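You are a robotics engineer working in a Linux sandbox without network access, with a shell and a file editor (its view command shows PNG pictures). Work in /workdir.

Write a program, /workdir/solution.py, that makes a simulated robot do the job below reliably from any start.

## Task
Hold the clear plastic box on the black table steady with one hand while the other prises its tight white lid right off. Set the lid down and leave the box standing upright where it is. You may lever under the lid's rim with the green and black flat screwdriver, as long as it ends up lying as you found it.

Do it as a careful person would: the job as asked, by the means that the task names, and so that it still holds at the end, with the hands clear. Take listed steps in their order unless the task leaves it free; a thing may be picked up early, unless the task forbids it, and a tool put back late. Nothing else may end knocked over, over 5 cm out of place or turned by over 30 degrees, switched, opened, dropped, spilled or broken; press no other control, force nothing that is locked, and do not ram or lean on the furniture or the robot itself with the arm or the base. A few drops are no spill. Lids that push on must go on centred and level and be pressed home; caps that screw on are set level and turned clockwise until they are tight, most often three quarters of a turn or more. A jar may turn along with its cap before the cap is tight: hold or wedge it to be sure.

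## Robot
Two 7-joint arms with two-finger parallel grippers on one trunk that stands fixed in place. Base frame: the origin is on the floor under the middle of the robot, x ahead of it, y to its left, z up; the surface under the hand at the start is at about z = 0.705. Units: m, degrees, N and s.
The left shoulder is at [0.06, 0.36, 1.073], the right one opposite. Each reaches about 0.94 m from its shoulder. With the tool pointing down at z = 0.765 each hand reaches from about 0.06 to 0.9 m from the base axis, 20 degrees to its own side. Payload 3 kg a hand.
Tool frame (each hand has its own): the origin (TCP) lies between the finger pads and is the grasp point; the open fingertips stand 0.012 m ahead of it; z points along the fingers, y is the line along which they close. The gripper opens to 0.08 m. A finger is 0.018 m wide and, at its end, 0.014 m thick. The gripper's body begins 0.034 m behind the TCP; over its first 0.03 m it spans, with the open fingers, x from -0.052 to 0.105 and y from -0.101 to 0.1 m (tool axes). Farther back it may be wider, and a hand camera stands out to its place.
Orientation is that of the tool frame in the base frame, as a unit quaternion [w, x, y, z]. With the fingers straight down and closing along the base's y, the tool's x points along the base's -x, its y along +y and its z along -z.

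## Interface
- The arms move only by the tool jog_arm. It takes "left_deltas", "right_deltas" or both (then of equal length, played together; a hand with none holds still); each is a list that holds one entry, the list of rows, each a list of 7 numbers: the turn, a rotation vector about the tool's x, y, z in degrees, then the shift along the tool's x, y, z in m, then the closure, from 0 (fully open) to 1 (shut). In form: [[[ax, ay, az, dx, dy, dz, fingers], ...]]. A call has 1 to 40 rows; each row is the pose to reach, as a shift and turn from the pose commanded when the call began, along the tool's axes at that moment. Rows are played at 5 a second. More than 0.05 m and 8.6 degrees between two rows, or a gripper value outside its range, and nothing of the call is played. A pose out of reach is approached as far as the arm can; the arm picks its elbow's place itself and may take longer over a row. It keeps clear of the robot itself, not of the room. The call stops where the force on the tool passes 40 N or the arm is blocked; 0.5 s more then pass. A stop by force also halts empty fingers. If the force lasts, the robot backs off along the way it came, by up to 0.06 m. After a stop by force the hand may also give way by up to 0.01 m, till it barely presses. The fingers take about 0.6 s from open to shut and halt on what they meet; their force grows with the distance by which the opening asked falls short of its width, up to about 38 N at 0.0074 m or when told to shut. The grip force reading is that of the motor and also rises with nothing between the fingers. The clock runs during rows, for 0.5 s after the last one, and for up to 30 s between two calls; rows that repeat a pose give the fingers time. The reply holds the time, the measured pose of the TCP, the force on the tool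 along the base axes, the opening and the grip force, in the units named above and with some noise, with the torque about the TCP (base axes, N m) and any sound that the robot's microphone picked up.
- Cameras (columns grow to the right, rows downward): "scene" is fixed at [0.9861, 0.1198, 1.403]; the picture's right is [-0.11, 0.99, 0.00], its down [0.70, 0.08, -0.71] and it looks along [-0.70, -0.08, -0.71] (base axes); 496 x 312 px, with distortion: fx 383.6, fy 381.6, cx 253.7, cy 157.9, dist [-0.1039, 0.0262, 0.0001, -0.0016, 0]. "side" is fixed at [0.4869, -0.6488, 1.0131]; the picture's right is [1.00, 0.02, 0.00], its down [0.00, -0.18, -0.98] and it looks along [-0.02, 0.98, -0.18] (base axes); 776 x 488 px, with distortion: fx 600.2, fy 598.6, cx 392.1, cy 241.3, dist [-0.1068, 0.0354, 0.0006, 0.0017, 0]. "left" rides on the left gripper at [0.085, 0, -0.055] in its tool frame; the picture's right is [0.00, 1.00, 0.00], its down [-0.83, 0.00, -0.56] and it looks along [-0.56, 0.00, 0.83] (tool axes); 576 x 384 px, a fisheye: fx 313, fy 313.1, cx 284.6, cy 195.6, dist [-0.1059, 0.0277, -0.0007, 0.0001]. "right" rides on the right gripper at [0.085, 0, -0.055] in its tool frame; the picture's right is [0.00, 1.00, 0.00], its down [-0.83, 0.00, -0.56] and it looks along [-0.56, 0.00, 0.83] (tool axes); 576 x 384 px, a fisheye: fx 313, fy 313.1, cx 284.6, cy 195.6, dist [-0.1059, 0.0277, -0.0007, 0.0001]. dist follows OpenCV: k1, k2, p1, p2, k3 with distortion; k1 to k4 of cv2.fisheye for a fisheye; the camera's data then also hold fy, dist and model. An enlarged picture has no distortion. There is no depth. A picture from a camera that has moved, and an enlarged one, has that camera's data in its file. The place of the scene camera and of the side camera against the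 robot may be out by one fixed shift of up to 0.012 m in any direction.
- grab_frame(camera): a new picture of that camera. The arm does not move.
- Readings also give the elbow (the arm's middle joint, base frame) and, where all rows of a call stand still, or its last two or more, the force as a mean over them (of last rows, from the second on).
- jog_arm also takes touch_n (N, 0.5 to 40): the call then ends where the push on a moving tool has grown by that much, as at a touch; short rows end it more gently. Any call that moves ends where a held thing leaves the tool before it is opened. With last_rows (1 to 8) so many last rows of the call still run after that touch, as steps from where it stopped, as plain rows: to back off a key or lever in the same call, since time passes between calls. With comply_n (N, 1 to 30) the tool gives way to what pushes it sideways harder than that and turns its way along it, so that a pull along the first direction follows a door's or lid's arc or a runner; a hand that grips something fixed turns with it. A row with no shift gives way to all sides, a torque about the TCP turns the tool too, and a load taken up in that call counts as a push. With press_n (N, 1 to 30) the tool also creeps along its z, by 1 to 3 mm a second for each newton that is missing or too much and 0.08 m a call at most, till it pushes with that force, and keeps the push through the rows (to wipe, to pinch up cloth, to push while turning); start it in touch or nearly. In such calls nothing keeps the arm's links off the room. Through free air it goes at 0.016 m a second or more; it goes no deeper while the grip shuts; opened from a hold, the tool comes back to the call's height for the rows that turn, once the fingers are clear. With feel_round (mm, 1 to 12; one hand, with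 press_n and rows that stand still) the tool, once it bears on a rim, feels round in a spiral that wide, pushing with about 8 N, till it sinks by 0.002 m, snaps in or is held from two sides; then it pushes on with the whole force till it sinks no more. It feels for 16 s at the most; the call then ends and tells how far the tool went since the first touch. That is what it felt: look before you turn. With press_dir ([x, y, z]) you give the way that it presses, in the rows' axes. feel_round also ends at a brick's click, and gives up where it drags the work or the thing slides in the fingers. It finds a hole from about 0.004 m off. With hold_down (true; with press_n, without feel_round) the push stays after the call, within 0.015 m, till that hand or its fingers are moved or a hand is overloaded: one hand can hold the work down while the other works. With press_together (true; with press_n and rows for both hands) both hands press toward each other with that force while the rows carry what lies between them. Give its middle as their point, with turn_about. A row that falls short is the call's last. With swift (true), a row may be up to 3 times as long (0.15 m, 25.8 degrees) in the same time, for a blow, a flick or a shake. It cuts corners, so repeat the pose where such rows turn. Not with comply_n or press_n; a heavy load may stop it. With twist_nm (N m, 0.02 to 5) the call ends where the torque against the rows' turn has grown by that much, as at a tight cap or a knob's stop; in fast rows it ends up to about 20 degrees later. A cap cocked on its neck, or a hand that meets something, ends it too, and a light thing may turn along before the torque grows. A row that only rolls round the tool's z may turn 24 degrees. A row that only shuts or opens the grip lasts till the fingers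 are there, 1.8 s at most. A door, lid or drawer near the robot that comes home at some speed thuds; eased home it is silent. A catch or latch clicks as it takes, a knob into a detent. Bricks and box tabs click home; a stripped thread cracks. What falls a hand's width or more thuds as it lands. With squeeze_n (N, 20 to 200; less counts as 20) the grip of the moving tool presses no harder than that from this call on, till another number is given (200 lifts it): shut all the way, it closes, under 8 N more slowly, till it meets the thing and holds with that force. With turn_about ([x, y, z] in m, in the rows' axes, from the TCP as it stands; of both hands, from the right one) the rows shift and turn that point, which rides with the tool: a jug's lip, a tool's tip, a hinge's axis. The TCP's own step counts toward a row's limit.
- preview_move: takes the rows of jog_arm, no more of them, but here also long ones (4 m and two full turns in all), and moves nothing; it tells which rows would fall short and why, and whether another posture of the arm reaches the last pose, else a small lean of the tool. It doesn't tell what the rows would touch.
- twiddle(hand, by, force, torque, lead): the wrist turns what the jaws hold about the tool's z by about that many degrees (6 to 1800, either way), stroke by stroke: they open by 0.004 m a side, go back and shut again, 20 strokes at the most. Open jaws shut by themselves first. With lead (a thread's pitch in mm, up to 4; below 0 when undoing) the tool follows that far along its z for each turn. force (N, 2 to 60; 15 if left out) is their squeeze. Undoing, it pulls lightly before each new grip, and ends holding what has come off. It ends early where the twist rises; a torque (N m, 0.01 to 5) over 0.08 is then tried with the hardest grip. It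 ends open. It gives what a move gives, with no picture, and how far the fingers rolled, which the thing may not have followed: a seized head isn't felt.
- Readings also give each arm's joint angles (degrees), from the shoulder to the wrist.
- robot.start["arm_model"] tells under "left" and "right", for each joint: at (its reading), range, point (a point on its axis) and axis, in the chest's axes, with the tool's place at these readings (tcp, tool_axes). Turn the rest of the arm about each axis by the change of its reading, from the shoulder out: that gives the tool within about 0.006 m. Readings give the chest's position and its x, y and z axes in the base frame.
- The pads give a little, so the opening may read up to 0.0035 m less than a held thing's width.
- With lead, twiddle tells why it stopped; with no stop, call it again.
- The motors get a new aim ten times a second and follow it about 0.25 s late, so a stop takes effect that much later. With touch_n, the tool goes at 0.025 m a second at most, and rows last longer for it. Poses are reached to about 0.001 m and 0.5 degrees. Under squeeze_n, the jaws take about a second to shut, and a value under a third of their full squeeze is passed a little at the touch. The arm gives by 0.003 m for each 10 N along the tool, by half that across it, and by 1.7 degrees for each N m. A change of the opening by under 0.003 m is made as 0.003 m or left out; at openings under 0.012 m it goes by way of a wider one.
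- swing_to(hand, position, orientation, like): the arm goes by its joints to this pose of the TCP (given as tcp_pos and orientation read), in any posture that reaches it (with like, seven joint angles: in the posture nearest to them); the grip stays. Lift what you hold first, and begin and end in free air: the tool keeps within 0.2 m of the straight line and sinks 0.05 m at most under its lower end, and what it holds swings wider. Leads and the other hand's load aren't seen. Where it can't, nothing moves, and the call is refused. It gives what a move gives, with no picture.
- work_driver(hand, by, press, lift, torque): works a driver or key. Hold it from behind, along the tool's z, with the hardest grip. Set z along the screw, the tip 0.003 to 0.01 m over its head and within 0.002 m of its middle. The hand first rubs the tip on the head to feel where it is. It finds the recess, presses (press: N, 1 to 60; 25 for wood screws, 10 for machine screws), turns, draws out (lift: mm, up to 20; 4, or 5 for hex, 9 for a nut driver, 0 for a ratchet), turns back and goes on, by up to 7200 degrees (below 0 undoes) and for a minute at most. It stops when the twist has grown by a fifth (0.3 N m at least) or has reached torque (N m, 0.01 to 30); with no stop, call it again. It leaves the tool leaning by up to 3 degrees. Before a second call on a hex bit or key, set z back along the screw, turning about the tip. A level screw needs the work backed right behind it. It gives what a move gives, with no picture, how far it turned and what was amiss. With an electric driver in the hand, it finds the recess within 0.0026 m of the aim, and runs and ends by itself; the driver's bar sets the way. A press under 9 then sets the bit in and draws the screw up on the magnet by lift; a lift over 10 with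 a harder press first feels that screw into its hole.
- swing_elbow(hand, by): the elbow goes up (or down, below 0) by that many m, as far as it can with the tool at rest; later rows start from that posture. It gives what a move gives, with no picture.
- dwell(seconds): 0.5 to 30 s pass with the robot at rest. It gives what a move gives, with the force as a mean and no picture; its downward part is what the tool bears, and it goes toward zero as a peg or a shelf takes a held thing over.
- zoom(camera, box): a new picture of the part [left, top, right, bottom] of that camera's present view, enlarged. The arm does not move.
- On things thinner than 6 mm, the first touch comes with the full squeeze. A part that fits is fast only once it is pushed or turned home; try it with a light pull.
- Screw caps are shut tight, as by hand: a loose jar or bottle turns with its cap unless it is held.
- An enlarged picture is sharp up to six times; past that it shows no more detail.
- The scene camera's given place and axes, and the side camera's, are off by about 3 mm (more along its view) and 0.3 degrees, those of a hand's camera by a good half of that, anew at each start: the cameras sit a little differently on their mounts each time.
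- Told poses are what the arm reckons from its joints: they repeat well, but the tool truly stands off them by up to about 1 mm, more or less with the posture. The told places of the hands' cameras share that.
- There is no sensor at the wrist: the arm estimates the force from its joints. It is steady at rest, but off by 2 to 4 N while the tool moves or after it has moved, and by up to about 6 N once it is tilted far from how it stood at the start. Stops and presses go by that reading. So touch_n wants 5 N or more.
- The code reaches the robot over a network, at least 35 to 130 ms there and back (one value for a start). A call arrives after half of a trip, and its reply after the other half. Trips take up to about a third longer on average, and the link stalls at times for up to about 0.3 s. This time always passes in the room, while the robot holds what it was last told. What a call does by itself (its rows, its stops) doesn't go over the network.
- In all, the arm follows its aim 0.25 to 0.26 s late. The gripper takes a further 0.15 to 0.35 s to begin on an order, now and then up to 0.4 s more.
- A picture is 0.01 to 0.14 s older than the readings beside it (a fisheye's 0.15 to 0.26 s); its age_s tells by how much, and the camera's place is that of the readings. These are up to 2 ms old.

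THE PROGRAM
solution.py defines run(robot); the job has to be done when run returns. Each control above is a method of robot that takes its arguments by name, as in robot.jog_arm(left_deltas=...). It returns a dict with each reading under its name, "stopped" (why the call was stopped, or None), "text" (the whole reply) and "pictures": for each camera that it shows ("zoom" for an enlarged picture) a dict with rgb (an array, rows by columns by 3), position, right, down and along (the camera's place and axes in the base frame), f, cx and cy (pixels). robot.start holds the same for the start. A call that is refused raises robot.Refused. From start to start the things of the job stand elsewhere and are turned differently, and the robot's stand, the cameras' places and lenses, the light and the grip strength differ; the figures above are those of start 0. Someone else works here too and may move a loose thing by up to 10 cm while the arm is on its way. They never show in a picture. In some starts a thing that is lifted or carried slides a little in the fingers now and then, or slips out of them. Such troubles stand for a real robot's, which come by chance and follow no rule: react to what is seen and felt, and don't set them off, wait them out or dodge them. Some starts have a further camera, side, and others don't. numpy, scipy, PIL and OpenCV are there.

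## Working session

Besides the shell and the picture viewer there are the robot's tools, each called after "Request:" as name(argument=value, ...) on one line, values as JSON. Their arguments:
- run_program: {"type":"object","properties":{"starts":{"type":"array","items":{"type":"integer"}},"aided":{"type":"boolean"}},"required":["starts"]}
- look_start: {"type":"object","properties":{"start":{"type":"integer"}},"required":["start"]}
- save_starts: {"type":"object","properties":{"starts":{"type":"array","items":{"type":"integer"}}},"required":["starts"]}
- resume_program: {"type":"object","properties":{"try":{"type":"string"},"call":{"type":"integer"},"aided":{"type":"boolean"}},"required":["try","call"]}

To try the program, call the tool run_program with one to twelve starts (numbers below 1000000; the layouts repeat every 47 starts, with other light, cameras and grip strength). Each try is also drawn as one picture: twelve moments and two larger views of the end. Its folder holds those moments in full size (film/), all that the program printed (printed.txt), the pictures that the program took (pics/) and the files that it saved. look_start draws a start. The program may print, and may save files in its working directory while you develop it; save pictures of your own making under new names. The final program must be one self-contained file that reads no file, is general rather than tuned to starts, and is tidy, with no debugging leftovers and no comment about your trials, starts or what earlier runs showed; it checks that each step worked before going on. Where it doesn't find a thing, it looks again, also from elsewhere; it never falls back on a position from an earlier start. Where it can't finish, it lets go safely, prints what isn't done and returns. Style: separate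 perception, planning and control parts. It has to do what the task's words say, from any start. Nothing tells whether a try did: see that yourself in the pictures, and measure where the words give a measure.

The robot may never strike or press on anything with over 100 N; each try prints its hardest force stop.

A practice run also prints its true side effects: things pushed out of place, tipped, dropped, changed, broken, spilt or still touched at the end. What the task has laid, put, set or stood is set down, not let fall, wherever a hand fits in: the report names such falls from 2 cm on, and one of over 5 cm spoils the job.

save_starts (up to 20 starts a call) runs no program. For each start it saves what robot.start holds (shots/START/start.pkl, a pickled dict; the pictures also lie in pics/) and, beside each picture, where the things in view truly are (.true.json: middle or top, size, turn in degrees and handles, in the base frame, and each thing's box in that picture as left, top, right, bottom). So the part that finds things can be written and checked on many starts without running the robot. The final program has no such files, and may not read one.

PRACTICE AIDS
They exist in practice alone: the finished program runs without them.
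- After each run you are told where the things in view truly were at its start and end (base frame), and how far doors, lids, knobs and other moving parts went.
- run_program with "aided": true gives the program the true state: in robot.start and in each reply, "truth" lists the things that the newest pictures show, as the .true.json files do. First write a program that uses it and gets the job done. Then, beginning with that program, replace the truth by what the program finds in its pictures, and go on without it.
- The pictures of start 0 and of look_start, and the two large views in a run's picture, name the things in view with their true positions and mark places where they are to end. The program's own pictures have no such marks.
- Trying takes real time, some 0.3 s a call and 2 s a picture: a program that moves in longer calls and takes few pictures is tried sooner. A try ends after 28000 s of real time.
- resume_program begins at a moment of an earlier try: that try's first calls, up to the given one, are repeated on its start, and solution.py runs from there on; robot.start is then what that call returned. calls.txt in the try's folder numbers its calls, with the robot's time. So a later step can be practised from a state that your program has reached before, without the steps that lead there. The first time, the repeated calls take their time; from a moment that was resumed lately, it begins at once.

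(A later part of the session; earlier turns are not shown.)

Request:
run_program(starts=[3,5,6,8,10,11,12,14,15,16,17,18], aided=true)

```text
start 3: the program ran to its end; ended at 57 s after 34 calls; force stops 0; side effects: none; picture: runs/014_start3/film.png
truly, at the start (base frame, m): lidded parts box middle [0.63, 0.064, 0.735], turned -180.0 degrees; flat screwdriver middle [0.6, 0.35, 0.72], turned 90.0 degrees; left brass pad middle [0.751, 0.324, 0.749], slid to 0.0 (shut 0.0, open 0.0); right brass pad middle [0.751, 0.28, 0.749], slid to 0.0 (shut 0.0, open 0.0); tester dial middle [0.751, 0.418, 0.757], turned to 0.0 degrees (shut 0.0, open 80.0); tester relay base middle [0.785, 0.366, 0.76], slid to 0.0 (shut 0.0, open 0.0); test button middle [0.791, 0.321, 0.752], slid to -0.0 (shut 0.0, open 0.003); lid middle [0.63, 0.064, 0.764], turned -180.0 degrees; nine volt battery middle [0.821, 0.416, 0.773], turned 90.0 degrees; relay tester middle [0.785, 0.354, 0.726], turned 90.0 degrees; battery holder middle [0.821, 0.416, 0.753], slid to 0.0 (shut 0.0, open 0.0); plug-in relay middle [0.746, 0.514, 0.718], turned 98.0 degrees; plug-in relay middle [0.783, 0.516, 0.718], turned 99.0 degrees; plug-in relay middle [0.885, -0.183, 0.767], turned 90.0 degrees; long clear terminal cover middle [0.867, -0.305, 0.75], turned 90.0 degrees
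truly, at the end (base frame, m): lidded parts box middle [0.631, 0.065, 0.735], turned -180.0 degrees; lid middle [0.64, -0.075, 0.723], turned -180.0 degrees; board wire middle [0.883, -0.131, 0.77], turned 90.0 degrees; eighth rear base first low rear screw middle [0.854, -0.105, 0.733], turned to 0.0 degrees (shut 0.0, open 1440.0); eighth rear base second low rear screw middle [0.854, -0.098, 0.733], turned to 0.0 degrees (shut 0.0, open 1440.0); eighth rear base third low rear screw middle [0.854, -0.091, 0.733], turned to 0.0 degrees (shut 0.0, open 1440.0); seventh rear base third low rear screw middle [0.854, -0.149, 0.733], turned to 0.0 degrees (shut 0.0, open 1440.0); eighth rear base first high rear screw middle [0.865, -0.109, 0.743], turned to 0.0 degrees (shut 0.0, open 1440.0); eighth rear base second high rear screw middle [0.865, -0.102, 0.743], turned to 0.0 degrees (shut 0.0, open 1440.0); seventh rear base second low rear screw middle [0.854, -0.156, 0.733], turned to 0.0 degrees (shut 0.0, open 1440.0); eighth rear base third high rear screw middle [0.865, -0.095, 0.743], turned to 0.0 degrees (shut 0.0, open 1440.0); short clear terminal cover middle [0.871, -0.127, 0.75], turned 90.0 degrees; seventh rear base fourth high rear screw middle [0.865, -0.146, 0.743], turned to 0.0 degrees (shut 0.0, open 1440.0); eighth rear base fourth high rear screw middle [0.865, -0.088, 0.743], turned to 0.0 degrees (shut 0.0, open 1440.0); seventh rear base first low rear screw middle [0.854, -0.163, 0.733], turned to 0.0 degrees (shut 0.0, open 1440.0); seventh rear base third high rear screw middle [0.865, -0.153, 0.743], turned to 0.0 degrees (shut 0.0, open 1440.0)
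truly, parts that move: left brass pad slides from 0 (shut) to 0 (open) mm: 0 at the start, 0 to 0 on the way, 0 at the end; right brass pad slides from 0 (shut) to 0 (open) mm: 0 at the start, 0 to 0 on the way, 0 at the end; tester dial turns from 0 (shut) to 80 (open) degrees: 0 at the start, 0 to 0 on the way, 0 at the end; tester relay base slides from 0 (shut) to 0 (open) mm: 0 at the start, 0 to 0 on the way, 0 at the end; test button slides from 0 (shut) to 3 (open) mm: -0 at the start, -0 to -0 on the way, -0 at the end; battery holder slides from 0 (shut) to 0 (open) mm: 0 at the start, 0 to 0 on the way, 0 at the end; blue wire length turns from 0 (shut) to 110 (open) degrees: 0 at the start, 0 to 0 on the way, 0 at the end; black wire length turns from 0 (shut) to 110 (open) degrees: 0 at the start, 0 to 0 on the way, 0 at the end
Done: the lid lies on the table and the box stands open in its place.
overlook, grip_box, prise:pop, prise, pinch, carry

start 5: the program ran to its end; ended at 58 s after 33 calls; force stops 0; side effects: none; picture: runs/014_start5/film.png
truly, at the start (base frame, m): lidded parts box middle [0.553, 0.15, 0.735], turned -180.0 degrees; right brass pad middle [0.674, 0.366, 0.749], slid to 0.0 (shut 0.0, open 0.0); left brass pad middle [0.674, 0.41, 0.749], slid to 0.0 (shut 0.0, open 0.0); flat screwdriver middle [0.6, 0.4, 0.72], turned 90.0 degrees; tester relay base middle [0.708, 0.452, 0.76], slid to 0.0 (shut 0.0, open 0.0); tester dial middle [0.674, 0.504, 0.757], turned to 0.0 degrees (shut 0.0, open 80.0); test button middle [0.714, 0.407, 0.752], slid to -0.0 (shut 0.0, open 0.003); lid middle [0.553, 0.15, 0.764], turned -180.0 degrees; nine volt battery middle [0.744, 0.502, 0.773], turned 90.0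 degrees; relay tester middle [0.708, 0.44, 0.726], turned 90.0 degrees; plug-in relay middle [0.885, -0.133, 0.767], turned 90.0 degrees; battery holder middle [0.744, 0.502, 0.753], slid to 0.0 (shut 0.0, open 0.0); long clear terminal cover middle [0.867, -0.255, 0.75], turned 90.0 degrees; blue wire length middle [0.902, -0.171, 0.767], turned to -0.0 degrees (shut 0.0, open 110.0); board wire middle [0.906, -0.209, 0.766], turned 90.0 degrees; plug-in relay middle [0.885, -0.321, 0.767], turned 90.0 degrees
truly, at the end (base frame, m): lidded parts box middle [0.554, 0.151, 0.735], turned 180.0 degrees; lid middle [0.565, 0.011, 0.723], turned -180.0 degrees; flat screwdriver middle [0.6, 0.4, 0.72], turned 90.0 degrees; short clear terminal cover middle [0.871, -0.077, 0.75], turned 90.0 degrees; board wire middle [0.883, -0.081, 0.77], turned 90.0 degrees; yellow wire length middle [0.895, -0.054, 0.767], turned to 0.0 degrees (shut 0.0, open 110.0); right brass pad middle [0.674, 0.366, 0.749], slid to 0.0 (shut 0.0, open 0.0); plug-in relay middle [0.885, -0.133, 0.767], turned 90.0 degrees; eighth rear relay base middle [0.885, -0.048, 0.738], slid to -0.0 (shut 0.0, open 0.0); seventh rear relay base middle [0.885, -0.106, 0.738], slid to -0.0 (shut 0.0, open 0.0); sixth rear relay base middle [0.885, -0.133, 0.739], slid to 0.0 (shut 0.0, open 0.0); fifth rear relay base middle [0.885, -0.159, 0.738], slid to -0.0 (shut 0.0, open 0.0); black wire length middle [0.854, 0.122, 0.707], turned to 0.0 degrees (shut 0.0, open 110.0); left brass pad middle [0.674, 0.41, 0.749], slid to 0.0 (shut 0.0, open 0.0); blue wire length middle [0.902, -0.171, 0.767], turned to -0.0 degrees (shut 0.0, open 110.0); fourth rear relay base middle [0.885, -0.189, 0.738], slid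 to -0.0 (shut 0.0, open 0.0)
truly, parts that move: right brass pad slides from 0 (shut) to 0 (open) mm: 0 at the start, 0 to 0 on the way, 0 at the end; left brass pad slides from 0 (shut) to 0 (open) mm: 0 at the start, 0 to 0 on the way, 0 at the end; tester relay base slides from 0 (shut) to 0 (open) mm: 0 at the start, 0 to 0 on the way, 0 at the end; tester dial turns from 0 (shut) to 80 (open) degrees: 0 at the start, 0 to 0 on the way, 0 at the end; test button slides from 0 (shut) to 3 (open) mm: -0 at the start, -0 to -0 on the way, -0 at the end; battery holder slides from 0 (shut) to 0 (open) mm: 0 at the start, 0 to 0 on the way, 0 at the end; blue wire length turns from 0 (shut) to 110 (open) degrees: -0 at the start, -0 to -0 on the way, -0 at the end; fourth rear relay base slides from 0 (shut) to 0 (open) mm: -0 at the start, -0 to -0 on the way, -0 at the end
Done: the lid lies on the table and the box stands open in its place.
overlook, grip_box, prise:pop, prise, pinch, carry

start 6: the program ran to its end; ended at 59 s after 35 calls; force stops 0; side effects: none; picture: runs/014_start6/film.png
truly, at the start (base frame, m): lidded parts box middle [0.58, 0.071, 0.735], turned -180.0 degrees; lid middle [0.58, 0.071, 0.764], turned -180.0 degrees; right brass pad middle [0.701, 0.287, 0.749], slid to 0.0 (shut 0.0, open 0.0); left brass pad middle [0.701, 0.331, 0.749], slid to 0.0 (shut 0.0, open 0.0); flat screwdriver middle [0.55, 0.35, 0.72], turned 90.0 degrees; test button middle [0.741, 0.328, 0.752], slid to -0.0 (shut 0.0, open 0.003); tester relay base middle [0.735, 0.373, 0.76], slid to 0.0 (shut 0.0, open 0.0); plug-in relay middle [0.835, -0.183, 0.767], turned 90.0 degrees; board wire middle [0.833, -0.131, 0.77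], turned 90.0 degrees; short clear terminal cover middle [0.821, -0.127, 0.75], turned 90.0 degrees; yellow wire length middle [0.851, -0.162, 0.771], turned to -0.0 degrees (shut 0.0, open 110.0); blue wire length middle [0.853, -0.221, 0.767], turned to -0.0 degrees (shut 0.0, open 110.0); yellow wire length middle [0.845, -0.104, 0.767], turned to 0.0 degrees (shut 0.0, open 110.0); relay tester middle [0.735, 0.361, 0.726], turned 90.0 degrees; tester dial middle [0.701, 0.425, 0.757], turned to 0.0 degrees (shut 0.0, open 80.0); black wire length middle [0.855, -0.216, 0.761], turned to -0.0 degrees (shut 0.0, open 110.0)
truly, at the end (base frame, m): lidded parts box middle [0.58, 0.072, 0.735], turned 180.0 degrees; lid middle [0.592, -0.068, 0.723], turned -180.0 degrees; eighth rear base first low rear screw middle [0.804, -0.105, 0.733], turned to 0.0 degrees (shut 0.0, open 1440.0); eighth rear base second low rear screw middle [0.804, -0.098, 0.733], turned to 0.0 degrees (shut 0.0, open 1440.0); board wire middle [0.833, -0.131, 0.77], turned 90.0 degrees; eighth rear base third low rear screw middle [0.804, -0.091, 0.733], turned to 0.0 degrees (shut 0.0, open 1440.0); eighth rear base first high rear screw middle [0.815, -0.109, 0.743], turned to 0.0 degrees (shut 0.0, open 1440.0); eighth rear base second high rear screw middle [0.815, -0.102, 0.743], turned to 0.0 degrees (shut 0.0, open 1440.0); eighth rear base third high rear screw middle [0.815, -0.095, 0.743], turned to 0.0 degrees (shut 0.0, open 1440.0); seventh rear base third low rear screw middle [0.804, -0.149, 0.733], turned to 0.0 degrees (shut 0.0, open 1440.0); eighth rear base fourth high rear screw middle [0.815, -0.088, 0.743], turned to 0.0 degrees (shut 0.0, open 1440.0); short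 clear terminal cover middle [0.821, -0.127, 0.75], turned 90.0 degrees; seventh rear base second low rear screw middle [0.804, -0.156, 0.733], turned to 0.0 degrees (shut 0.0, open 1440.0); seventh rear base fourth high rear screw middle [0.815, -0.146, 0.743], turned to 0.0 degrees (shut 0.0, open 1440.0); seventh rear base first low rear screw middle [0.804, -0.163, 0.733], turned to 0.0 degrees (shut 0.0, open 1440.0); seventh rear base third high rear screw middle [0.815, -0.153, 0.743], turned to 0.0 degrees (shut 0.0, open 1440.0)
truly, parts that move: right brass pad slides from 0 (shut) to 0 (open) mm: 0 at the start, 0 to 0 on the way, 0 at the end; left brass pad slides from 0 (shut) to 0 (open) mm: 0 at the start, 0 to 0 on the way, 0 at the end; test button slides from 0 (shut) to 3 (open) mm: -0 at the start, -0 to -0 on the way, -0 at the end; tester relay base slides from 0 (shut) to 0 (open) mm: 0 at the start, 0 to 0 on the way, 0 at the end; yellow wire length turns from 0 (shut) to 110 (open) degrees: -0 at the start, -0 to -0 on the way, -0 at the end; blue wire length turns from 0 (shut) to 110 (open) degrees: -0 at the start, -0 to -0 on the way, -0 at the end; yellow wire length turns from 0 (shut) to 110 (open) degrees: 0 at the start, 0 to 0 on the way, 0 at the end; tester dial turns from 0 (shut) to 80 (open) degrees: 0 at the start, 0 to 0 on the way, 0 at the end
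Done: the lid lies on the table and the box stands open in its place.
overlook, grip_box, prise:pop, prise, pinch, carry

start 8: the program ran to its end; ended at 59 s after 34 calls; force stops 0; side effects: none; picture: runs/014_start8/film.png
truly, at the start (base frame, m): lidded parts box middle [0.539, 0.15, 0.735], turned -180.0 degrees; right brass pad middle [0.66, 0.366, 0.749], slid to 0.0 (shut 0.0, open 0.0); flat screwdriver middle [0.6, 0.4, 0.72], turned 90.0 degrees; lid middle [0.539, 0.15, 0.764], turned -180.0 degrees; left brass pad middle [0.66, 0.41, 0.749], slid to 0.0 (shut 0.0, open 0.0); test button middle [0.7, 0.407, 0.752], slid to -0.0 (shut 0.0, open 0.003); tester relay base middle [0.694, 0.452, 0.76], slid to 0.0 (shut 0.0, open 0.0); tester dial middle [0.66, 0.504, 0.757], turned to 0.0 degrees (shut 0.0, open 80.0); relay tester middle [0.694, 0.44, 0.726], turned 90.0 degrees; nine volt battery middle [0.73, 0.502, 0.773], turned 90.0 degrees; battery holder middle [0.73, 0.502, 0.753], slid to 0.0 (shut 0.0, open 0.0); plug-in relay middle [0.655, 0.6, 0.718], turned 98.0 degrees; plug-in relay middle [0.885, -0.133, 0.767], turned 90.0 degrees; yellow wire length middle [0.895, -0.054, 0.767], turned to 0.0 degrees (shut 0.0, open 110.0); seventh rear relay base middle [0.885, -0.106, 0.738], slid to -0.0 (shut 0.0, open 0.0); plug-in relay middle [0.692, 0.602, 0.718], turned 99.0 degrees
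truly, at the end (base frame, m): lidded parts box middle [0.539, 0.151, 0.735], turned 180.0 degrees; lid middle [0.551, 0.012, 0.723], turned -179.0 degrees; flat screwdriver middle [0.6, 0.4, 0.72], turned 90.0 degrees; board wire middle [0.883, -0.081, 0.77], turned 90.0 degrees; right brass pad middle [0.66, 0.366, 0.749], slid to 0.0 (shut 0.0, open 0.0); yellow wire length middle [0.895, -0.054, 0.767], turned to 0.0 degrees (shut 0.0, open 110.0); plug-in relay middle [0.885, -0.133, 0.767], turned 90.0 degrees; eighth rear relay base middle [0.885, -0.048, 0.738], slid to -0.0 (shut 0.0, open 0.0); seventh rear relay base middle [0.885, -0.106, 0.738], slid to -0.0 (shut 0.0, open 0.0); sixth rear relay base middle [0.885, -0.133, 0.739], slid to 0.0 (shut 0.0, open 0.0); left brass pad middle [0.66, 0.41, 0.749], slid to 0.0 (shut 0.0, open 0.0); black wire length middle [0.854, 0.122, 0.707], turned to 0.0 degrees (shut 0.0, open 110.0); fifth rear relay base middle [0.885, -0.159, 0.738], slid to -0.0 (shut 0.0, open 0.0); blue wire length middle [0.902, -0.171, 0.767], turned to -0.0 degrees (shut 0.0, open 110.0); black wire length middle [0.881, 0.099, 0.709], turned to 0.0 degrees (shut 0.0, open 110.0); fourth rear relay base middle [0.885, -0.189, 0.738], slid to -0.0 (shut 0.0, open 0.0)
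truly, parts that move: right brass pad slides from 0 (shut) to 0 (open) mm: 0 at the start, 0 to 0 on the way, 0 at the end; left brass pad slides from 0 (shut) to 0 (open) mm: 0 at the start, 0 to 0 on the way, 0 at the end; test button slides from 0 (shut) to 3 (open) mm: -0 at the start, -0 to -0 on the way, -0 at the end; tester relay base slides from 0 (shut) to 0 (open) mm: 0 at the start, 0 to 0 on the way, 0 at the end; tester dial turns from 0 (shut) to 80 (open) degrees: 0 at the start, 0 to 0 on the way, 0 at the end; battery holder slides from 0 (shut) to 0 (open) mm: 0 at the start, 0 to 0 on the way, 0 at the end; yellow wire length turns from 0 (shut) to 110 (open) degrees: 0 at the start, 0 to 0 on the way, 0 at the end; seventh rear relay base slides from 0 (shut) to 0 (open) mm: -0 at the start, -0 to -0 on the way, -0 at the end
Done: the lid lies on the table and the box stands open in its place.
overlook, grip_box, prise:pop, prise, pinch, carry

start 10: the program ran to its end; ended at 58 s after 33 calls; force stops 0; side effects: none; picture: runs/014_start10/film.png
truly, at the start (base frame, m): lidded parts box middle [0.68, 0.06, 0.735], turned -180.0 degrees; flat screwdriver middle [0.65, 0.35, 0.72], turned 90.0 degrees; left brass pad middle [0.801, 0.32, 0.749], slid to 0.0 (shut 0.0, open 0.0); right brass pad middle [0.801, 0.276, 0.749], slid to 0.0 (shut 0.0, open 0.0); tester dial middle [0.801, 0.414, 0.757], turned to 0.0 degrees (shut 0.0, open 80.0); tester relay base middle [0.835, 0.362, 0.76], slid to 0.0 (shut 0.0, open 0.0); test button middle [0.841, 0.317, 0.752], slid to -0.0 (shut 0.0, open 0.003); long clear terminal cover middle [0.917, -0.305, 0.75], turned 90.0 degrees; lid middle [0.68, 0.06, 0.764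], turned -180.0 degrees; plug-in relay middle [0.935, -0.183, 0.767], turned 90.0 degrees; relay tester middle [0.835, 0.35, 0.726], turned 90.0 degrees; nine volt battery middle [0.871, 0.412, 0.773], turned 90.0 degrees; plug-in relay middle [0.935, -0.371, 0.767], turned 90.0 degrees; blue wire length middle [0.953, -0.221, 0.767], turned to -0.0 degrees (shut 0.0, open 110.0); fourth rear relay base middle [0.935, -0.239, 0.738], slid to -0.0 (shut 0.0, open 0.0); board wire middle [0.933, -0.131, 0.77], turned 90.0 degrees
truly, at the end (base frame, m): lidded parts box middle [0.68, 0.061, 0.735], turned 180.0 degrees; lid middle [0.693, -0.08, 0.723], turned -180.0 degrees; board wire middle [0.933, -0.131, 0.77], turned 90.0 degrees; eighth rear base first low rear screw middle [0.904, -0.105, 0.733], turned to 0.0 degrees (shut 0.0, open 1440.0); seventh rear base third low rear screw middle [0.904, -0.149, 0.733], turned to 0.0 degrees (shut 0.0, open 1440.0); eighth rear base second low rear screw middle [0.904, -0.098, 0.733], turned to 0.0 degrees (shut 0.0, open 1440.0); seventh rear base second low rear screw middle [0.904, -0.156, 0.733], turned to 0.0 degrees (shut 0.0, open 1440.0); eighth rear base third low rear screw middle [0.904, -0.091, 0.733], turned to 0.0 degrees (shut 0.0, open 1440.0); eighth rear base first high rear screw middle [0.915, -0.109, 0.743], turned to 0.0 degrees (shut 0.0, open 1440.0); seventh rear base first low rear screw middle [0.904, -0.163, 0.733], turned to 0.0 degrees (shut 0.0, open 1440.0); seventh rear base fourth high rear screw middle [0.915, -0.146, 0.743], turned to 0.0 degrees (shut 0.0, open 1440.0); eighth rear base second high rear screw middle [0.915, -0.102, 0.743], turned to 0.0 degrees (shut 0.0, open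 1440.0); short clear terminal cover middle [0.921, -0.127, 0.75], turned 90.0 degrees; seventh rear base third high rear screw middle [0.915, -0.153, 0.743], turned to 0.0 degrees (shut 0.0, open 1440.0); eighth rear base third high rear screw middle [0.915, -0.095, 0.743], turned to 0.0 degrees (shut 0.0, open 1440.0); seventh rear base second high rear screw middle [0.915, -0.16, 0.743], turned to 0.0 degrees (shut 0.0, open 1440.0)
truly, parts that move: left brass pad slides from 0 (shut) to 0 (open) mm: 0 at the start, 0 to 0 on the way, 0 at the end; right brass pad slides from 0 (shut) to 0 (open) mm: 0 at the start, 0 to 0 on the way, 0 at the end; tester dial turns from 0 (shut) to 80 (open) degrees: 0 at the start, 0 to 0 on the way, 0 at the end; tester relay base slides from 0 (shut) to 0 (open) mm: 0 at the start, 0 to 0 on the way, 0 at the end; test button slides from 0 (shut) to 3 (open) mm: -0 at the start, -0 to -0 on the way, -0 at the end; blue wire length turns from 0 (shut) to 110 (open) degrees: -0 at the start, -0 to -0 on the way, -0 at the end; fourth rear relay base slides from 0 (shut) to 0 (open) mm: -0 at the start, -0 to -0 on the way, -0 at the end; fifth rear relay base slides from 0 (shut) to 0 (open) mm: -0 at the start, -0 to -0 on the way, -0 at the end
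Done: the lid lies on the table and the box stands open in its place.
overlook, grip_box, prise:pop, prise, pinch, carry

start 11: the program ran to its end; ended at 57 s after 32 calls; force stops 0; side effects: none; picture: runs/014_start11/film.png
truly, at the start (base frame, m): lidded parts box middle [0.68, 0.067, 0.735], turned 180.0 degrees; lid middle [0.68, 0.067, 0.764], turned 180.0 degrees; flat screwdriver middle [0.65, 0.4, 0.72], turned 90.0 degrees; right brass pad middle [0.801, 0.283, 0.749], slid to 0.0 (shut 0.0, open 0.0); left brass pad middle [0.801, 0.327, 0.749], slid to 0.0 (shut 0.0, open 0.0); test button middle [0.841, 0.324, 0.752], slid to -0.0 (shut 0.0, open 0.003); tester relay base middle [0.835, 0.369, 0.76], slid to 0.0 (shut 0.0, open 0.0); tester dial middle [0.801, 0.421, 0.757], turned to 0.0 degrees (shut 0.0, open 80.0); relay tester middle [0.835, 0.357, 0.726], turned 90.0 degrees; nine volt battery middle [0.871, 0.419, 0.773], turned 90.0 degrees; battery holder middle [0.871, 0.419, 0.753], slid to 0.0 (shut 0.0, open 0.0); black wire length middle [0.904, 0.122, 0.707], turned to 0.0 degrees (shut 0.0, open 110.0); blue wire length middle [0.918, 0.16, 0.707], turned to 0.0 degrees (shut 0.0, open 110.0); yellow wire length middle [0.938, 0.201, 0.707], turned to 0.0 degrees (shut 0.0, open 110.0); plug-in relay middle [0.796, 0.517, 0.718], turned 98.0 degrees
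truly, at the end (base frame, m): lidded parts box middle [0.681, 0.067, 0.735], turned 180.0 degrees; lid middle [0.692, -0.074, 0.723], turned -180.0 degrees; seventh rear base first low rear screw middle [0.903, -0.114, 0.733], turned to 0.0 degrees (shut 0.0, open 1440.0); seventh rear base second low rear screw middle [0.903, -0.107, 0.733], turned to 0.0 degrees (shut 0.0, open 1440.0); sixth rear base second low rear screw middle [0.903, -0.129, 0.733], turned to 0.0 degrees (shut 0.0, open 1440.0); seventh rear base third low rear screw middle [0.903, -0.1, 0.733], turned to 0.0 degrees (shut 0.0, open 1440.0); sixth rear base first low rear screw middle [0.903, -0.137, 0.733], turned to 0.0 degrees (shut 0.0, open 1440.0); board wire middle [0.933, -0.081, 0.77], turned 90.0 degrees; seventh rear base first high rear screw middle [0.914, -0.117, 0.743], turned to 0.0 degrees (shut 0.0, open 1440.0); seventh rear base second high rear screw middle [0.914, -0.11, 0.743], turned to 0.0 degrees (shut 0.0, open 1440.0); sixth rear base second high rear screw middle [0.914, -0.129, 0.743], turned to 0.0 degrees (shut 0.0, open 1440.0); seventh rear base third high rear screw middle [0.914, -0.103, 0.743], turned to 0.0 degrees (shut 0.0, open 1440.0); fifth rear base third low rear screw middle [0.903, -0.153, 0.733], turned to 0.0 degrees (shut 0.0, open 1440.0); seventh rear base fourth high rear screw middle [0.914, -0.096, 0.743], turned to 0.0 degrees (shut 0.0, open 1440.0); sixth rear base first high rear screw middle [0.914, -0.137, 0.743], turned to 0.0 degrees (shut 0.0, open 1440.0); fifth rear base second low rear screw middle [0.903, -0.16, 0.733], turned to 0.0 degrees (shut 0.0, open 1440.0)
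truly, parts that move: right brass pad slides from 0 (shut) to 0 (open) mm: 0 at the start, 0 to 0 on the way, 0 at the end; left brass pad slides from 0 (shut) to 0 (open) mm: 0 at the start, 0 to 0 on the way, 0 at the end; test button slides from 0 (shut) to 3 (open) mm: -0 at the start, -0 to -0 on the way, -0 at the end; tester relay base slides from 0 (shut) to 0 (open) mm: 0 at the start, 0 to 0 on the way, 0 at the end; tester dial turns from 0 (shut) to 80 (open) degrees: 0 at the start, 0 to 0 on the way, 0 at the end; battery holder slides from 0 (shut) to 0 (open) mm: 0 at the start, 0 to 0 on the way, 0 at the end; black wire length turns from 0 (shut) to 110 (open) degrees: 0 at the start, 0 to 0 on the way, -0 at the end; blue wire length turns from 0 (shut) to 110 (open) degrees: 0 at the start, 0 to 0 on the way, -0 at the end
Done: the lid lies on the table and the box stands open in its place.
overlook, grip_box, prise:pop, prise, pinch, carry

start 12: the program ran to its end; ended at 58 s after 35 calls; force stops 0; side effects: none; picture: runs/014_start12/film.png
truly, at the start (base frame, m): lidded parts box middle [0.68, -0.017, 0.735], turned -180.0 degrees; lid middle [0.68, -0.017, 0.764], turned -180.0 degrees; long clear terminal cover middle [0.917, -0.305, 0.75], turned 90.0 degrees; plug-in relay middle [0.935, -0.371, 0.767], turned 90.0 degrees; flat screwdriver middle [0.65, 0.35, 0.72], turned 90.0 degrees; plug-in relay middle [0.935, -0.183, 0.767], turned 90.0 degrees; board wire middle [0.956, -0.259, 0.766], turned 90.0 degrees; blue wire length middle [0.953, -0.221, 0.767], turned to -0.0 degrees (shut 0.0, open 110.0); fourth rear relay base middle [0.935, -0.239, 0.738], slid to -0.0 (shut 0.0, open 0.0);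 right brass pad middle [0.801, 0.199, 0.749], slid to 0.0 (shut 0.0, open 0.0); fifth rear relay base middle [0.935, -0.209, 0.738], slid to -0.0 (shut 0.0, open 0.0); plug-in relay middle [0.935, -0.418, 0.767], turned 90.0 degrees; board wire middle [0.933, -0.131, 0.77], turned 90.0 degrees; black wire length middle [0.955, -0.216, 0.761], turned to -0.0 degrees (shut 0.0, open 110.0); board wire middle [0.959, -0.315, 0.757], turned 90.0 degrees; third rear relay base middle [0.935, -0.371, 0.739], slid to -0.0 (shut 0.0, open 0.0)
truly, at the end (base frame, m): lidded parts box middle [0.682, -0.018, 0.735], turned 180.0 degrees; lid middle [0.691, -0.157, 0.723], turned -180.0 degrees; fifth rear base third low rear screw middle [0.904, -0.202, 0.733], turned to 0.0 degrees (shut 0.0, open 1440.0); fifth rear base second low rear screw middle [0.904, -0.209, 0.733], turned to 0.0 degrees (shut 0.0, open 1440.0); sixth rear base first low rear screw middle [0.904, -0.187, 0.733], turned to 0.0 degrees (shut 0.0, open 1440.0); fifth rear base first low rear screw middle [0.904, -0.216, 0.733], turned to 0.0 degrees (shut 0.0, open 1440.0); sixth rear base second low rear screw middle [0.904, -0.179, 0.733], turned to 0.0 degrees (shut 0.0, open 1440.0); fifth rear base fourth high rear screw middle [0.915, -0.199, 0.743], turned to 0.0 degrees (shut 0.0, open 1440.0); fourth rear base third low rear screw middle [0.904, -0.232, 0.733], turned to 0.0 degrees (shut 0.0, open 1440.0); fifth rear base third high rear screw middle [0.915, -0.206, 0.743], turned to 0.0 degrees (shut 0.0, open 1440.0); sixth rear base first high rear screw middle [0.915, -0.187, 0.743], turned to 0.0 degrees (shut 0.0, open 1440.0); seventh rear base first low rear screw middle [0.904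, -0.163, 0.733], turned to 0.0 degrees (shut 0.0, open 1440.0); fifth rear base second high rear screw middle [0.915, -0.213, 0.743], turned to 0.0 degrees (shut 0.0, open 1440.0); sixth rear base second high rear screw middle [0.915, -0.179, 0.743], turned to 0.0 degrees (shut 0.0, open 1440.0); fifth rear base first high rear screw middle [0.915, -0.22, 0.743], turned to 0.0 degrees (shut 0.0, open 1440.0); fourth rear base second low rear screw middle [0.904, -0.239, 0.733], turned to 0.0 degrees (shut 0.0, open 1440.0)
truly, parts that move: blue wire length turns from 0 (shut) to 110 (open) degrees: -0 at the start, -0 to -0 on the way, -0 at the end; fourth rear relay base slides from 0 (shut) to 0 (open) mm: -0 at the start, -0 to -0 on the way, -0 at the end; right brass pad slides from 0 (shut) to 0 (open) mm: 0 at the start, 0 to 0 on the way, 0 at the end; fifth rear relay base slides from 0 (shut) to 0 (open) mm: -0 at the start, -0 to -0 on the way, -0 at the end; black wire length turns from 0 (shut) to 110 (open) degrees: -0 at the start, -0 to -0 on the way, -0 at the end; third rear relay base slides from 0 (shut) to 0 (open) mm: -0 at the start, -0 to -0 on the way, -0 at the end; left brass pad slides from 0 (shut) to 0 (open) mm: 0 at the start, 0 to 0 on the way, 0 at the end; black wire length turns from 0 (shut) to 110 (open) degrees: 0 at the start, 0 to 0 on the way, 0 at the end
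Done: the lid lies on the table and the box stands open in its place.
overlook, grip_box, prise:pop, prise, pinch, carry

start 14: the program ran to its end; ended at 93 s after 59 calls; force stops 0; side effects: none; picture: runs/014_start14/film.png
truly, at the start (base frame, m): lidded parts box middle [0.68, 0.004, 0.735], turned -180.0 degrees; lid middle [0.68, 0.004, 0.764], turned -180.0 degrees; flat screwdriver middle [0.65, 0.3, 0.72], turned 90.0 degrees; right brass pad middle [0.801, 0.22, 0.749], slid to 0.0 (shut 0.0, open 0.0); left brass pad middle [0.801, 0.264, 0.749], slid to 0.0 (shut 0.0, open 0.0); test button middle [0.841, 0.261, 0.752], slid to -0.0 (shut 0.0, open 0.003); tester relay base middle [0.835, 0.306, 0.76], slid to 0.0 (shut 0.0, open 0.0); tester dial middle [0.801, 0.358, 0.757], turned to 0.0 degrees (shut 0.0, open 80.0); relay tester middle [0.835, 0.294, 0.726], turned 90.0 degrees; nine volt battery middle [0.871, 0.356, 0.773], turned 90.0 degrees; battery holder middle [0.871, 0.356, 0.753], slid to 0.0 (shut 0.0, open 0.0); blue wire length middle [0.893, 0.085, 0.707], turned to 0.0 degrees (shut 0.0, open 110.0); plug-in relay middle [0.796, 0.454, 0.718], turned 98.0 degrees; plug-in relay middle [0.935, -0.233, 0.767], turned 90.0 degrees; board wire middle [0.933, -0.181, 0.77], turned 90.0 degrees; short clear terminal cover middle [0.921, -0.177, 0.75], turned 90.0 degrees
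truly, at the end (base frame, m): lidded parts box middle [0.681, 0.004, 0.735], turned 179.0 degrees; lid middle [0.686, -0.137, 0.723], turned 180.0 degrees; board wire middle [0.933, -0.181, 0.77], turned 90.0 degrees; seventh rear base third low rear screw middle [0.904, -0.199, 0.733], turned to 0.0 degrees (shut 0.0, open 1440.0); eighth rear base first low rear screw middle [0.904, -0.155, 0.733], turned to 0.0 degrees (shut 0.0, open 1440.0); seventh rear base second low rear screw middle [0.904, -0.206, 0.733], turned to 0.0 degrees (shut 0.0, open 1440.0); eighth rear base second low rear screw middle [0.904, -0.148, 0.733], turned to 0.0 degrees (shut 0.0, open 1440.0); seventh rear base first low rear screw middle [0.904, -0.213, 0.733], turned to 0.0 degrees (shut 0.0, open 1440.0); seventh rear base fourth high rear screw middle [0.915, -0.196, 0.743], turned to 0.0 degrees (shut 0.0, open 1440.0); eighth rear base third low rear screw middle [0.904, -0.141, 0.733], turned to 0.0 degrees (shut 0.0, open 1440.0); eighth rear base first high rear screw middle [0.915, -0.159, 0.743], turned to 0.0 degrees (shut 0.0, open 1440.0); short clear terminal cover middle [0.921, -0.177, 0.75], turned 90.0 degrees; eighth rear base second high rear screw middle [0.915, -0.152, 0.743], turned to 0.0 degrees (shut 0.0, open 1440.0); eighth rear base third high rear screw middle [0.915, -0.145, 0.743], turned to 0.0 degrees (shut 0.0, open 1440.0); sixth rear base second low rear screw middle [0.904, -0.229, 0.733], turned to 0.0 degrees (shut 0.0, open 1440.0); eighth rear base fourth high rear screw middle [0.915, -0.138, 0.743], turned to 0.0 degrees (shut 0.0, open 1440.0)
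truly, parts that move: right brass pad slides from 0 (shut) to 0 (open) mm: 0 at the start, 0 to 0 on the way, 0 at the end; left brass pad slides from 0 (shut) to 0 (open) mm: 0 at the start, 0 to 0 on the way, 0 at the end; test button slides from 0 (shut) to 3 (open) mm: -0 at the start, -0 to -0 on the way, -0 at the end; tester relay base slides from 0 (shut) to 0 (open) mm: 0 at the start, 0 to 0 on the way, 0 at the end; tester dial turns from 0 (shut) to 80 (open) degrees: 0 at the start, 0 to 0 on the way, 0 at the end; battery holder slides from 0 (shut) to 0 (open) mm: 0 at the start, 0 to 0 on the way, 0 at the end; blue wire length turns from 0 (shut) to 110 (open) degrees: 0 at the start, 0 to 0 on the way, 0 at the end; blue wire length turns from 0 (shut) to 110 (open) degrees: 0 at the start, 0 to 0 on the way, 0 at the end
Done: the lid lies on the table and the box stands open in its place.
overlook, grip_box, prise:pop, prise, pinch, carry:STOP  10 (right hand): the held thing left the tool; the comm, carry=False, locate_lid, pinch, carry:STOP  4 (right hand): the held thing left the tool; the comma, carry=False, locate_lid, pinch, carry

start 15: the program ran to its end; ended at 61 s after 35 calls; force stops 0; side effects: none; picture: runs/014_start15/film.png
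truly, at the start (base frame, m): lidded parts box middle [0.63, 0.056, 0.735], turned -180.0 degrees; flat screwdriver middle [0.6, 0.4, 0.72], turned 90.0 degrees; lid middle [0.63, 0.056, 0.764], turned -180.0 degrees; left brass pad middle [0.751, 0.316, 0.749], slid to 0.0 (shut 0.0, open 0.0); right brass pad middle [0.751, 0.272, 0.749], slid to 0.0 (shut 0.0, open 0.0); tester dial middle [0.751, 0.41, 0.757], turned to 0.0 degrees (shut 0.0, open 80.0); tester relay base middle [0.785, 0.358, 0.76], slid to 0.0 (shut 0.0, open 0.0); test button middle [0.791, 0.313, 0.752], slid to -0.0 (shut 0.0, open 0.003); relay tester middle [0.785, 0.346, 0.726], turned 90.0 degrees; nine volt battery middle [0.821, 0.408, 0.773], turned 90.0 degrees; battery holder middle [0.821, 0.408, 0.753], slid to 0.0 (shut 0.0, open 0.0); plug-in relay middle [0.746, 0.506, 0.718], turned 98.0 degrees; plug-in relay middle [0.885, -0.133, 0.767], turned 90.0 degrees; board wire middle [0.883, -0.081, 0.77], turned 90.0 degrees
truly, at the end (base frame, m): lidded parts box middle [0.631, 0.056, 0.735], turned 179.0 degrees; lid middle [0.642, -0.084, 0.723], turned 180.0 degrees; sixth rear base second low rear screw middle [0.854, -0.129, 0.733], turned to 0.0 degrees (shut 0.0, open 1440.0); sixth rear base first low rear screw middle [0.854, -0.137, 0.733], turned to 0.0 degrees (shut 0.0, open 1440.0); seventh rear base first low rear screw middle [0.854, -0.113, 0.733], turned to 0.0 degrees (shut 0.0, open 1440.0); seventh rear base second low rear screw middle [0.854, -0.106, 0.733], turned to 0.0 degrees (shut 0.0, open 1440.0); fifth rear base third low rear screw middle [0.854, -0.152, 0.733], turned to 0.0 degrees (shut 0.0, open 1440.0); seventh rear base third low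 rear screw middle [0.854, -0.099, 0.733], turned to 0.0 degrees (shut 0.0, open 1440.0); fifth rear base second low rear screw middle [0.854, -0.159, 0.733], turned to 0.0 degrees (shut 0.0, open 1440.0); sixth rear base second high rear screw middle [0.865, -0.129, 0.743], turned to 0.0 degrees (shut 0.0, open 1440.0); sixth rear base first high rear screw middle [0.865, -0.137, 0.743], turned to 0.0 degrees (shut 0.0, open 1440.0); seventh rear base first high rear screw middle [0.865, -0.117, 0.743], turned to 0.0 degrees (shut 0.0, open 1440.0); seventh rear base second high rear screw middle [0.865, -0.11, 0.743], turned to 0.0 degrees (shut 0.0, open 1440.0); fifth rear base first low rear screw middle [0.854, -0.166, 0.733], turned to 0.0 degrees (shut 0.0, open 1440.0); fifth rear base fourth high rear screw middle [0.865, -0.149, 0.743], turned to 0.0 degrees (shut 0.0, open 1440.0); seventh rear base third high rear screw middle [0.865, -0.103, 0.743], turned to 0.0 degrees (shut 0.0, open 1440.0)
truly, parts that move: left brass pad slides from 0 (shut) to 0 (open) mm: 0 at the start, 0 to 0 on the way, 0 at the end; right brass pad slides from 0 (shut) to 0 (open) mm: 0 at the start, 0 to 0 on the way, 0 at the end; tester dial turns from 0 (shut) to 80 (open) degrees: 0 at the start, 0 to 0 on the way, 0 at the end; tester relay base slides from 0 (shut) to 0 (open) mm: 0 at the start, 0 to 0 on the way, 0 at the end; test button slides from 0 (shut) to 3 (open) mm: -0 at the start, -0 to -0 on the way, -0 at the end; battery holder slides from 0 (shut) to 0 (open) mm: 0 at the start, 0 to 0 on the way, 0 at the end; black wire length turns from 0 (shut) to 110 (open) degrees: 0 at the start, 0 to 0 on the way, 0 at the end; blue wire length turns from 0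 (shut) to 110 (open) degrees: 0 at the start, 0 to 0 on the way, 0 at the end
Done: the lid lies on the table and the box stands open in its place.
overlook, grip_box, prise:pop, prise, pinch, carry

start 16: the program ran to its end; ended at 57 s after 35 calls; force stops 0; side effects: none; picture: runs/014_start16/film.png
truly, at the start (base frame, m): lidded parts box middle [0.63, -0.011, 0.735], turned 180.0 degrees; left brass pad middle [0.751, 0.249, 0.749], slid to 0.0 (shut 0.0, open 0.0); right brass pad middle [0.751, 0.205, 0.749], slid to 0.0 (shut 0.0, open 0.0); tester dial middle [0.751, 0.343, 0.757], turned to 0.0 degrees (shut 0.0, open 80.0); tester relay base middle [0.785, 0.291, 0.76], slid to 0.0 (shut 0.0, open 0.0); flat screwdriver middle [0.6, 0.3, 0.72], turned 90.0 degrees; test button middle [0.791, 0.246, 0.752], slid to -0.0 (shut 0.0, open 0.003); nine volt battery middle [0.821, 0.341, 0.773], turned 90.0 degrees; relay tester middle [0.785, 0.279, 0.726], turned 90.0 degrees; battery holder middle [0.821, 0.341, 0.753], slid to 0.0 (shut 0.0, open 0.0); plug-in relay middle [0.746, 0.439, 0.718], turned 98.0 degrees; lid middle [0.63, -0.011, 0.764], turned 180.0 degrees; plug-in relay middle [0.784, 0.441, 0.718], turned 99.0 degrees; plug-in relay middle [0.824, 0.437, 0.718], turned 99.0 degrees; pliers middle [0.907, 0.279, 0.713], turned -98.0 degrees; blue wire length middle [0.843, 0.084, 0.707], turned to 0.0 degrees (shut 0.0, open 110.0)
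truly, at the end (base frame, m): lidded parts box middle [0.632, -0.01, 0.735], turned 180.0 degrees; lid middle [0.643, -0.15, 0.723], turned -180.0 degrees; board wire middle [0.883, -0.181, 0.77], turned 90.0 degrees; seventh rear base third low rear screw middle [0.853, -0.2, 0.733], turned to 0.0 degrees (shut 0.0, open 1440.0); seventh rear base second low rear screw middle [0.853, -0.207, 0.733], turned to 0.0 degrees (shut 0.0, open 1440.0); seventh rear base first low rear screw middle [0.853, -0.214, 0.733], turned to 0.0 degrees (shut 0.0, open 1440.0); sixth rear base second low rear screw middle [0.853, -0.229, 0.733], turned to 0.0 degrees (shut 0.0, open 1440.0); eighth rear base first low rear screw middle [0.853, -0.156, 0.733], turned to 0.0 degrees (shut 0.0, open 1440.0); short clear terminal cover middle [0.871, -0.178, 0.75], turned 90.0 degrees; eighth rear base second low rear screw middle [0.853, -0.149, 0.733], turned to 0.0 degrees (shut 0.0, open 1440.0); sixth rear base first low rear screw middle [0.853, -0.237, 0.733], turned to 0.0 degrees (shut 0.0, open 1440.0); eighth rear base third low rear screw middle [0.853, -0.142, 0.733], turned to 0.0 degrees (shut 0.0, open 1440.0); plug-in relay middle [0.885, -0.233, 0.767], turned 90.0 degrees; fifth rear base third low rear screw middle [0.853, -0.253, 0.733], turned to 0.0 degrees (shut 0.0, open 1440.0); fifth rear base second low rear screw middle [0.853, -0.26, 0.733], turned to 0.0 degrees (shut 0.0, open 1440.0); fifth rear base first low rear screw middle [0.853, -0.267, 0.733], turned to 0.0 degrees (shut 0.0, open 1440.0)
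truly, parts that move: left brass pad slides from 0 (shut) to 0 (open) mm: 0 at the start, 0 to 0 on the way, 0 at the end; right brass pad slides from 0 (shut) to 0 (open) mm: 0 at the start, 0 to 0 on the way, 0 at the end; tester dial turns from 0 (shut) to 80 (open) degrees: 0 at the start, 0 to 0 on the way, 0 at the end; tester relay base slides from 0 (shut) to 0 (open) mm: 0 at the start, 0 to 0 on the way, 0 at the end; test button slides from 0 (shut) to 3 (open) mm: -0 at the start, -0 to -0 on the way, -0 at the end; battery holder slides from 0 (shut) to 0 (open) mm: 0 at the start, 0 to 0 on the way, 0 at the end; blue wire length turns from 0 (shut) to 110 (open) degrees: 0 at the start, 0 to 0 on the way, -0 at the end; black wire length turns from 0 (shut) to 110 (open) degrees: 0 at the start, 0 to 0 on the way, -0 at the end
Done: the lid lies on the table and the box stands open in its place.
overlook, grip_box, prise:pop, prise, pinch, carry

start 17: the program ran to its end; ended at 59 s after 34 calls; force stops 0; side effects: none; picture: runs/014_start17/film.png
truly, at the start (base frame, m): lidded parts box middle [0.63, 0.067, 0.735], turned 180.0 degrees; lid middle [0.63, 0.067, 0.764], turned 180.0 degrees; flat screwdriver middle [0.6, 0.4, 0.72], turned 90.0 degrees; right brass pad middle [0.751, 0.283, 0.749], slid to 0.0 (shut 0.0, open 0.0); left brass pad middle [0.751, 0.327, 0.749], slid to 0.0 (shut 0.0, open 0.0); tester dial middle [0.751, 0.421, 0.757], turned to 0.0 degrees (shut 0.0, open 80.0); tester relay base middle [0.785, 0.369, 0.76], slid to 0.0 (shut 0.0, open 0.0); test button middle [0.791, 0.324, 0.752], slid to -0.0 (shut 0.0, open 0.003); relay tester middle [0.785, 0.357, 0.726], turned 90.0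 degrees; nine volt battery middle [0.821, 0.419, 0.773], turned 90.0 degrees; plug-in relay middle [0.885, -0.133, 0.767], turned 90.0 degrees; board wire middle [0.883, -0.081, 0.77], turned 90.0 degrees; battery holder middle [0.821, 0.419, 0.753], slid to 0.0 (shut 0.0, open 0.0); long clear terminal cover middle [0.867, -0.256, 0.75], turned 90.0 degrees; yellow wire length middle [0.901, -0.113, 0.771], turned to -0.0 degrees (shut 0.0, open 110.0); blue wire length middle [0.902, -0.171, 0.767], turned to -0.0 degrees (shut 0.0, open 110.0)
truly, at the end (base frame, m): lidded parts box middle [0.63, 0.068, 0.735], turned 180.0 degrees; lid middle [0.642, -0.072, 0.723], turned -180.0 degrees; seventh rear base first low rear screw middle [0.853, -0.114, 0.733], turned to 0.0 degrees (shut 0.0, open 1440.0); seventh rear base second low rear screw middle [0.853, -0.107, 0.733], turned to 0.0 degrees (shut 0.0, open 1440.0); sixth rear base second low rear screw middle [0.853, -0.129, 0.733], turned to 0.0 degrees (shut 0.0, open 1440.0); seventh rear base third low rear screw middle [0.853, -0.1, 0.733], turned to 0.0 degrees (shut 0.0, open 1440.0); sixth rear base first low rear screw middle [0.853, -0.137, 0.733], turned to 0.0 degrees (shut 0.0, open 1440.0); board wire middle [0.883, -0.081, 0.77], turned 90.0 degrees; seventh rear base first high rear screw middle [0.864, -0.117, 0.743], turned to 0.0 degrees (shut 0.0, open 1440.0); seventh rear base second high rear screw middle [0.864, -0.11, 0.743], turned to 0.0 degrees (shut 0.0, open 1440.0); sixth rear base second high rear screw middle [0.864, -0.129, 0.743], turned to 0.0 degrees (shut 0.0, open 1440.0); seventh rear base third high rear screw middle [0.864, -0.103, 0.743], turned to 0.0 degrees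 (shut 0.0, open 1440.0); fifth rear base third low rear screw middle [0.853, -0.153, 0.733], turned to 0.0 degrees (shut 0.0, open 1440.0); seventh rear base fourth high rear screw middle [0.864, -0.096, 0.743], turned to 0.0 degrees (shut 0.0, open 1440.0); sixth rear base first high rear screw middle [0.864, -0.137, 0.743], turned to 0.0 degrees (shut 0.0, open 1440.0); fifth rear base second low rear screw middle [0.853, -0.16, 0.733], turned to 0.0 degrees (shut 0.0, open 1440.0)
truly, parts that move: right brass pad slides from 0 (shut) to 0 (open) mm: 0 at the start, 0 to 0 on the way, 0 at the end; left brass pad slides from 0 (shut) to 0 (open) mm: 0 at the start, 0 to 0 on the way, 0 at the end; tester dial turns from 0 (shut) to 80 (open) degrees: 0 at the start, 0 to 0 on the way, 0 at the end; tester relay base slides from 0 (shut) to 0 (open) mm: 0 at the start, 0 to 0 on the way, 0 at the end; test button slides from 0 (shut) to 3 (open) mm: -0 at the start, -0 to -0 on the way, -0 at the end; battery holder slides from 0 (shut) to 0 (open) mm: 0 at the start, 0 to 0 on the way, 0 at the end; yellow wire length turns from 0 (shut) to 110 (open) degrees: -0 at the start, -0 to -0 on the way, 0 at the end; blue wire length turns from 0 (shut) to 110 (open) degrees: -0 at the start, -0 to -0 on the way, -0 at the end
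Done: the lid lies on the table and the box stands open in its place.
overlook, grip_box, prise:pop, prise, pinch, carry

start 18: the program ran to its end; ended at 57 s after 34 calls; force stops 0; side effects: none; picture: runs/014_start18/film.png
truly, at the start (base frame, m): lidded parts box middle [0.575, 0.05, 0.735], turned -180.0 degrees; left brass pad middle [0.696, 0.31, 0.749], slid to 0.0 (shut 0.0, open 0.0); right brass pad middle [0.696, 0.266, 0.749], slid to 0.0 (shut 0.0, open 0.0); tester relay base middle [0.73, 0.352, 0.76], slid to 0.0 (shut 0.0, open 0.0); flat screwdriver middle [0.6, 0.3, 0.72], turned 90.0 degrees; test button middle [0.736, 0.307, 0.752], slid to -0.0 (shut 0.0, open 0.003); tester dial middle [0.696, 0.404, 0.757], turned to 0.0 degrees (shut 0.0, open 80.0); nine volt battery middle [0.766, 0.402, 0.773], turned 90.0 degrees; relay tester middle [0.73, 0.34, 0.726], turned 90.0 degrees; battery holder middle [0.766, 0.402, 0.753], slid to 0.0 (shut 0.0, open 0.0); lid middle [0.575, 0.05, 0.764], turned -180.0 degrees; plug-in relay middle [0.691, 0.5, 0.718], turned 98.0 degrees; plug-in relay middle [0.728, 0.502, 0.718], turned 99.0 degrees; pliers middle [0.852, 0.34, 0.713], turned -98.0 degrees; long clear terminal cover middle [0.867, -0.355, 0.75], turned 90.0 degrees; plug-in relay middle [0.769, 0.498, 0.718], turned 99.0 degrees
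truly, at the end (base frame, m): lidded parts box middle [0.576, 0.051, 0.735], turned 180.0 degrees; lid middle [0.588, -0.091, 0.723], turned -180.0 degrees; board wire middle [0.883, -0.181, 0.77], turned 90.0 degrees; flat screwdriver middle [0.6, 0.3, 0.72], turned 90.0 degrees; short clear terminal cover middle [0.871, -0.177, 0.75], turned 90.0 degrees; yellow wire length middle [0.895, -0.154, 0.767], turned to 0.0 degrees (shut 0.0, open 110.0); plug-in relay middle [0.885, -0.233, 0.767], turned 90.0 degrees; eighth rear relay base middle [0.885, -0.148, 0.738], slid to -0.0 (shut 0.0, open 0.0); board wire middle [0.904, -0.172, 0.761], turned 90.0 degrees; seventh rear relay base middle [0.885, -0.206, 0.738], slid to -0.0 (shut 0.0, open 0.0); black wire length middle [0.903, -0.196, 0.762], turned to -0.0 degrees (shut 0.0, open 110.0); sixth rear relay base middle [0.885, -0.233, 0.739], slid to 0.0 (shut 0.0, open 0.0); right brass pad middle [0.696, 0.266, 0.749], slid to 0.0 (shut 0.0, open 0.0); fifth rear relay base middle [0.885, -0.259, 0.738], slid to -0.0 (shut 0.0, open 0.0); black wire length middle [0.854, 0.022, 0.707], turned to 0.0 degrees (shut 0.0, open 110.0); blue wire length middle [0.903, -0.271, 0.767], turned to -0.0 degrees (shut 0.0, open 110.0)
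truly, parts that move: left brass pad slides from 0 (shut) to 0 (open) mm: 0 at the start, 0 to 0 on the way, 0 at the end; right brass pad slides from 0 (shut) to 0 (open) mm: 0 at the start, 0 to 0 on the way, 0 at the end; tester relay base slides from 0 (shut) to 0 (open) mm: 0 at the start, 0 to 0 on the way, 0 at the end; test button slides from 0 (shut) to 3 (open) mm: -0 at the start, -0 to -0 on the way, -0 at the end; tester dial turns from 0 (shut) to 80 (open) degrees: 0 at the start, 0 to 0 on the way, 0 at the end; battery holder slides from 0 (shut) to 0 (open) mm: 0 at the start, 0 to 0 on the way, 0 at the end; blue wire length turns from 0 (shut) to 110 (open) degrees: -0 at the start, -0 to -0 on the way, -0 at the end; fourth rear relay base slides from 0 (shut) to 0 (open) mm: -0 at the start, -0 to -0 on the way, -0 at the end
Done: the lid lies on the table and the box stands open in its place.
overlook, grip_box, prise:pop, prise, pinch, carry
```

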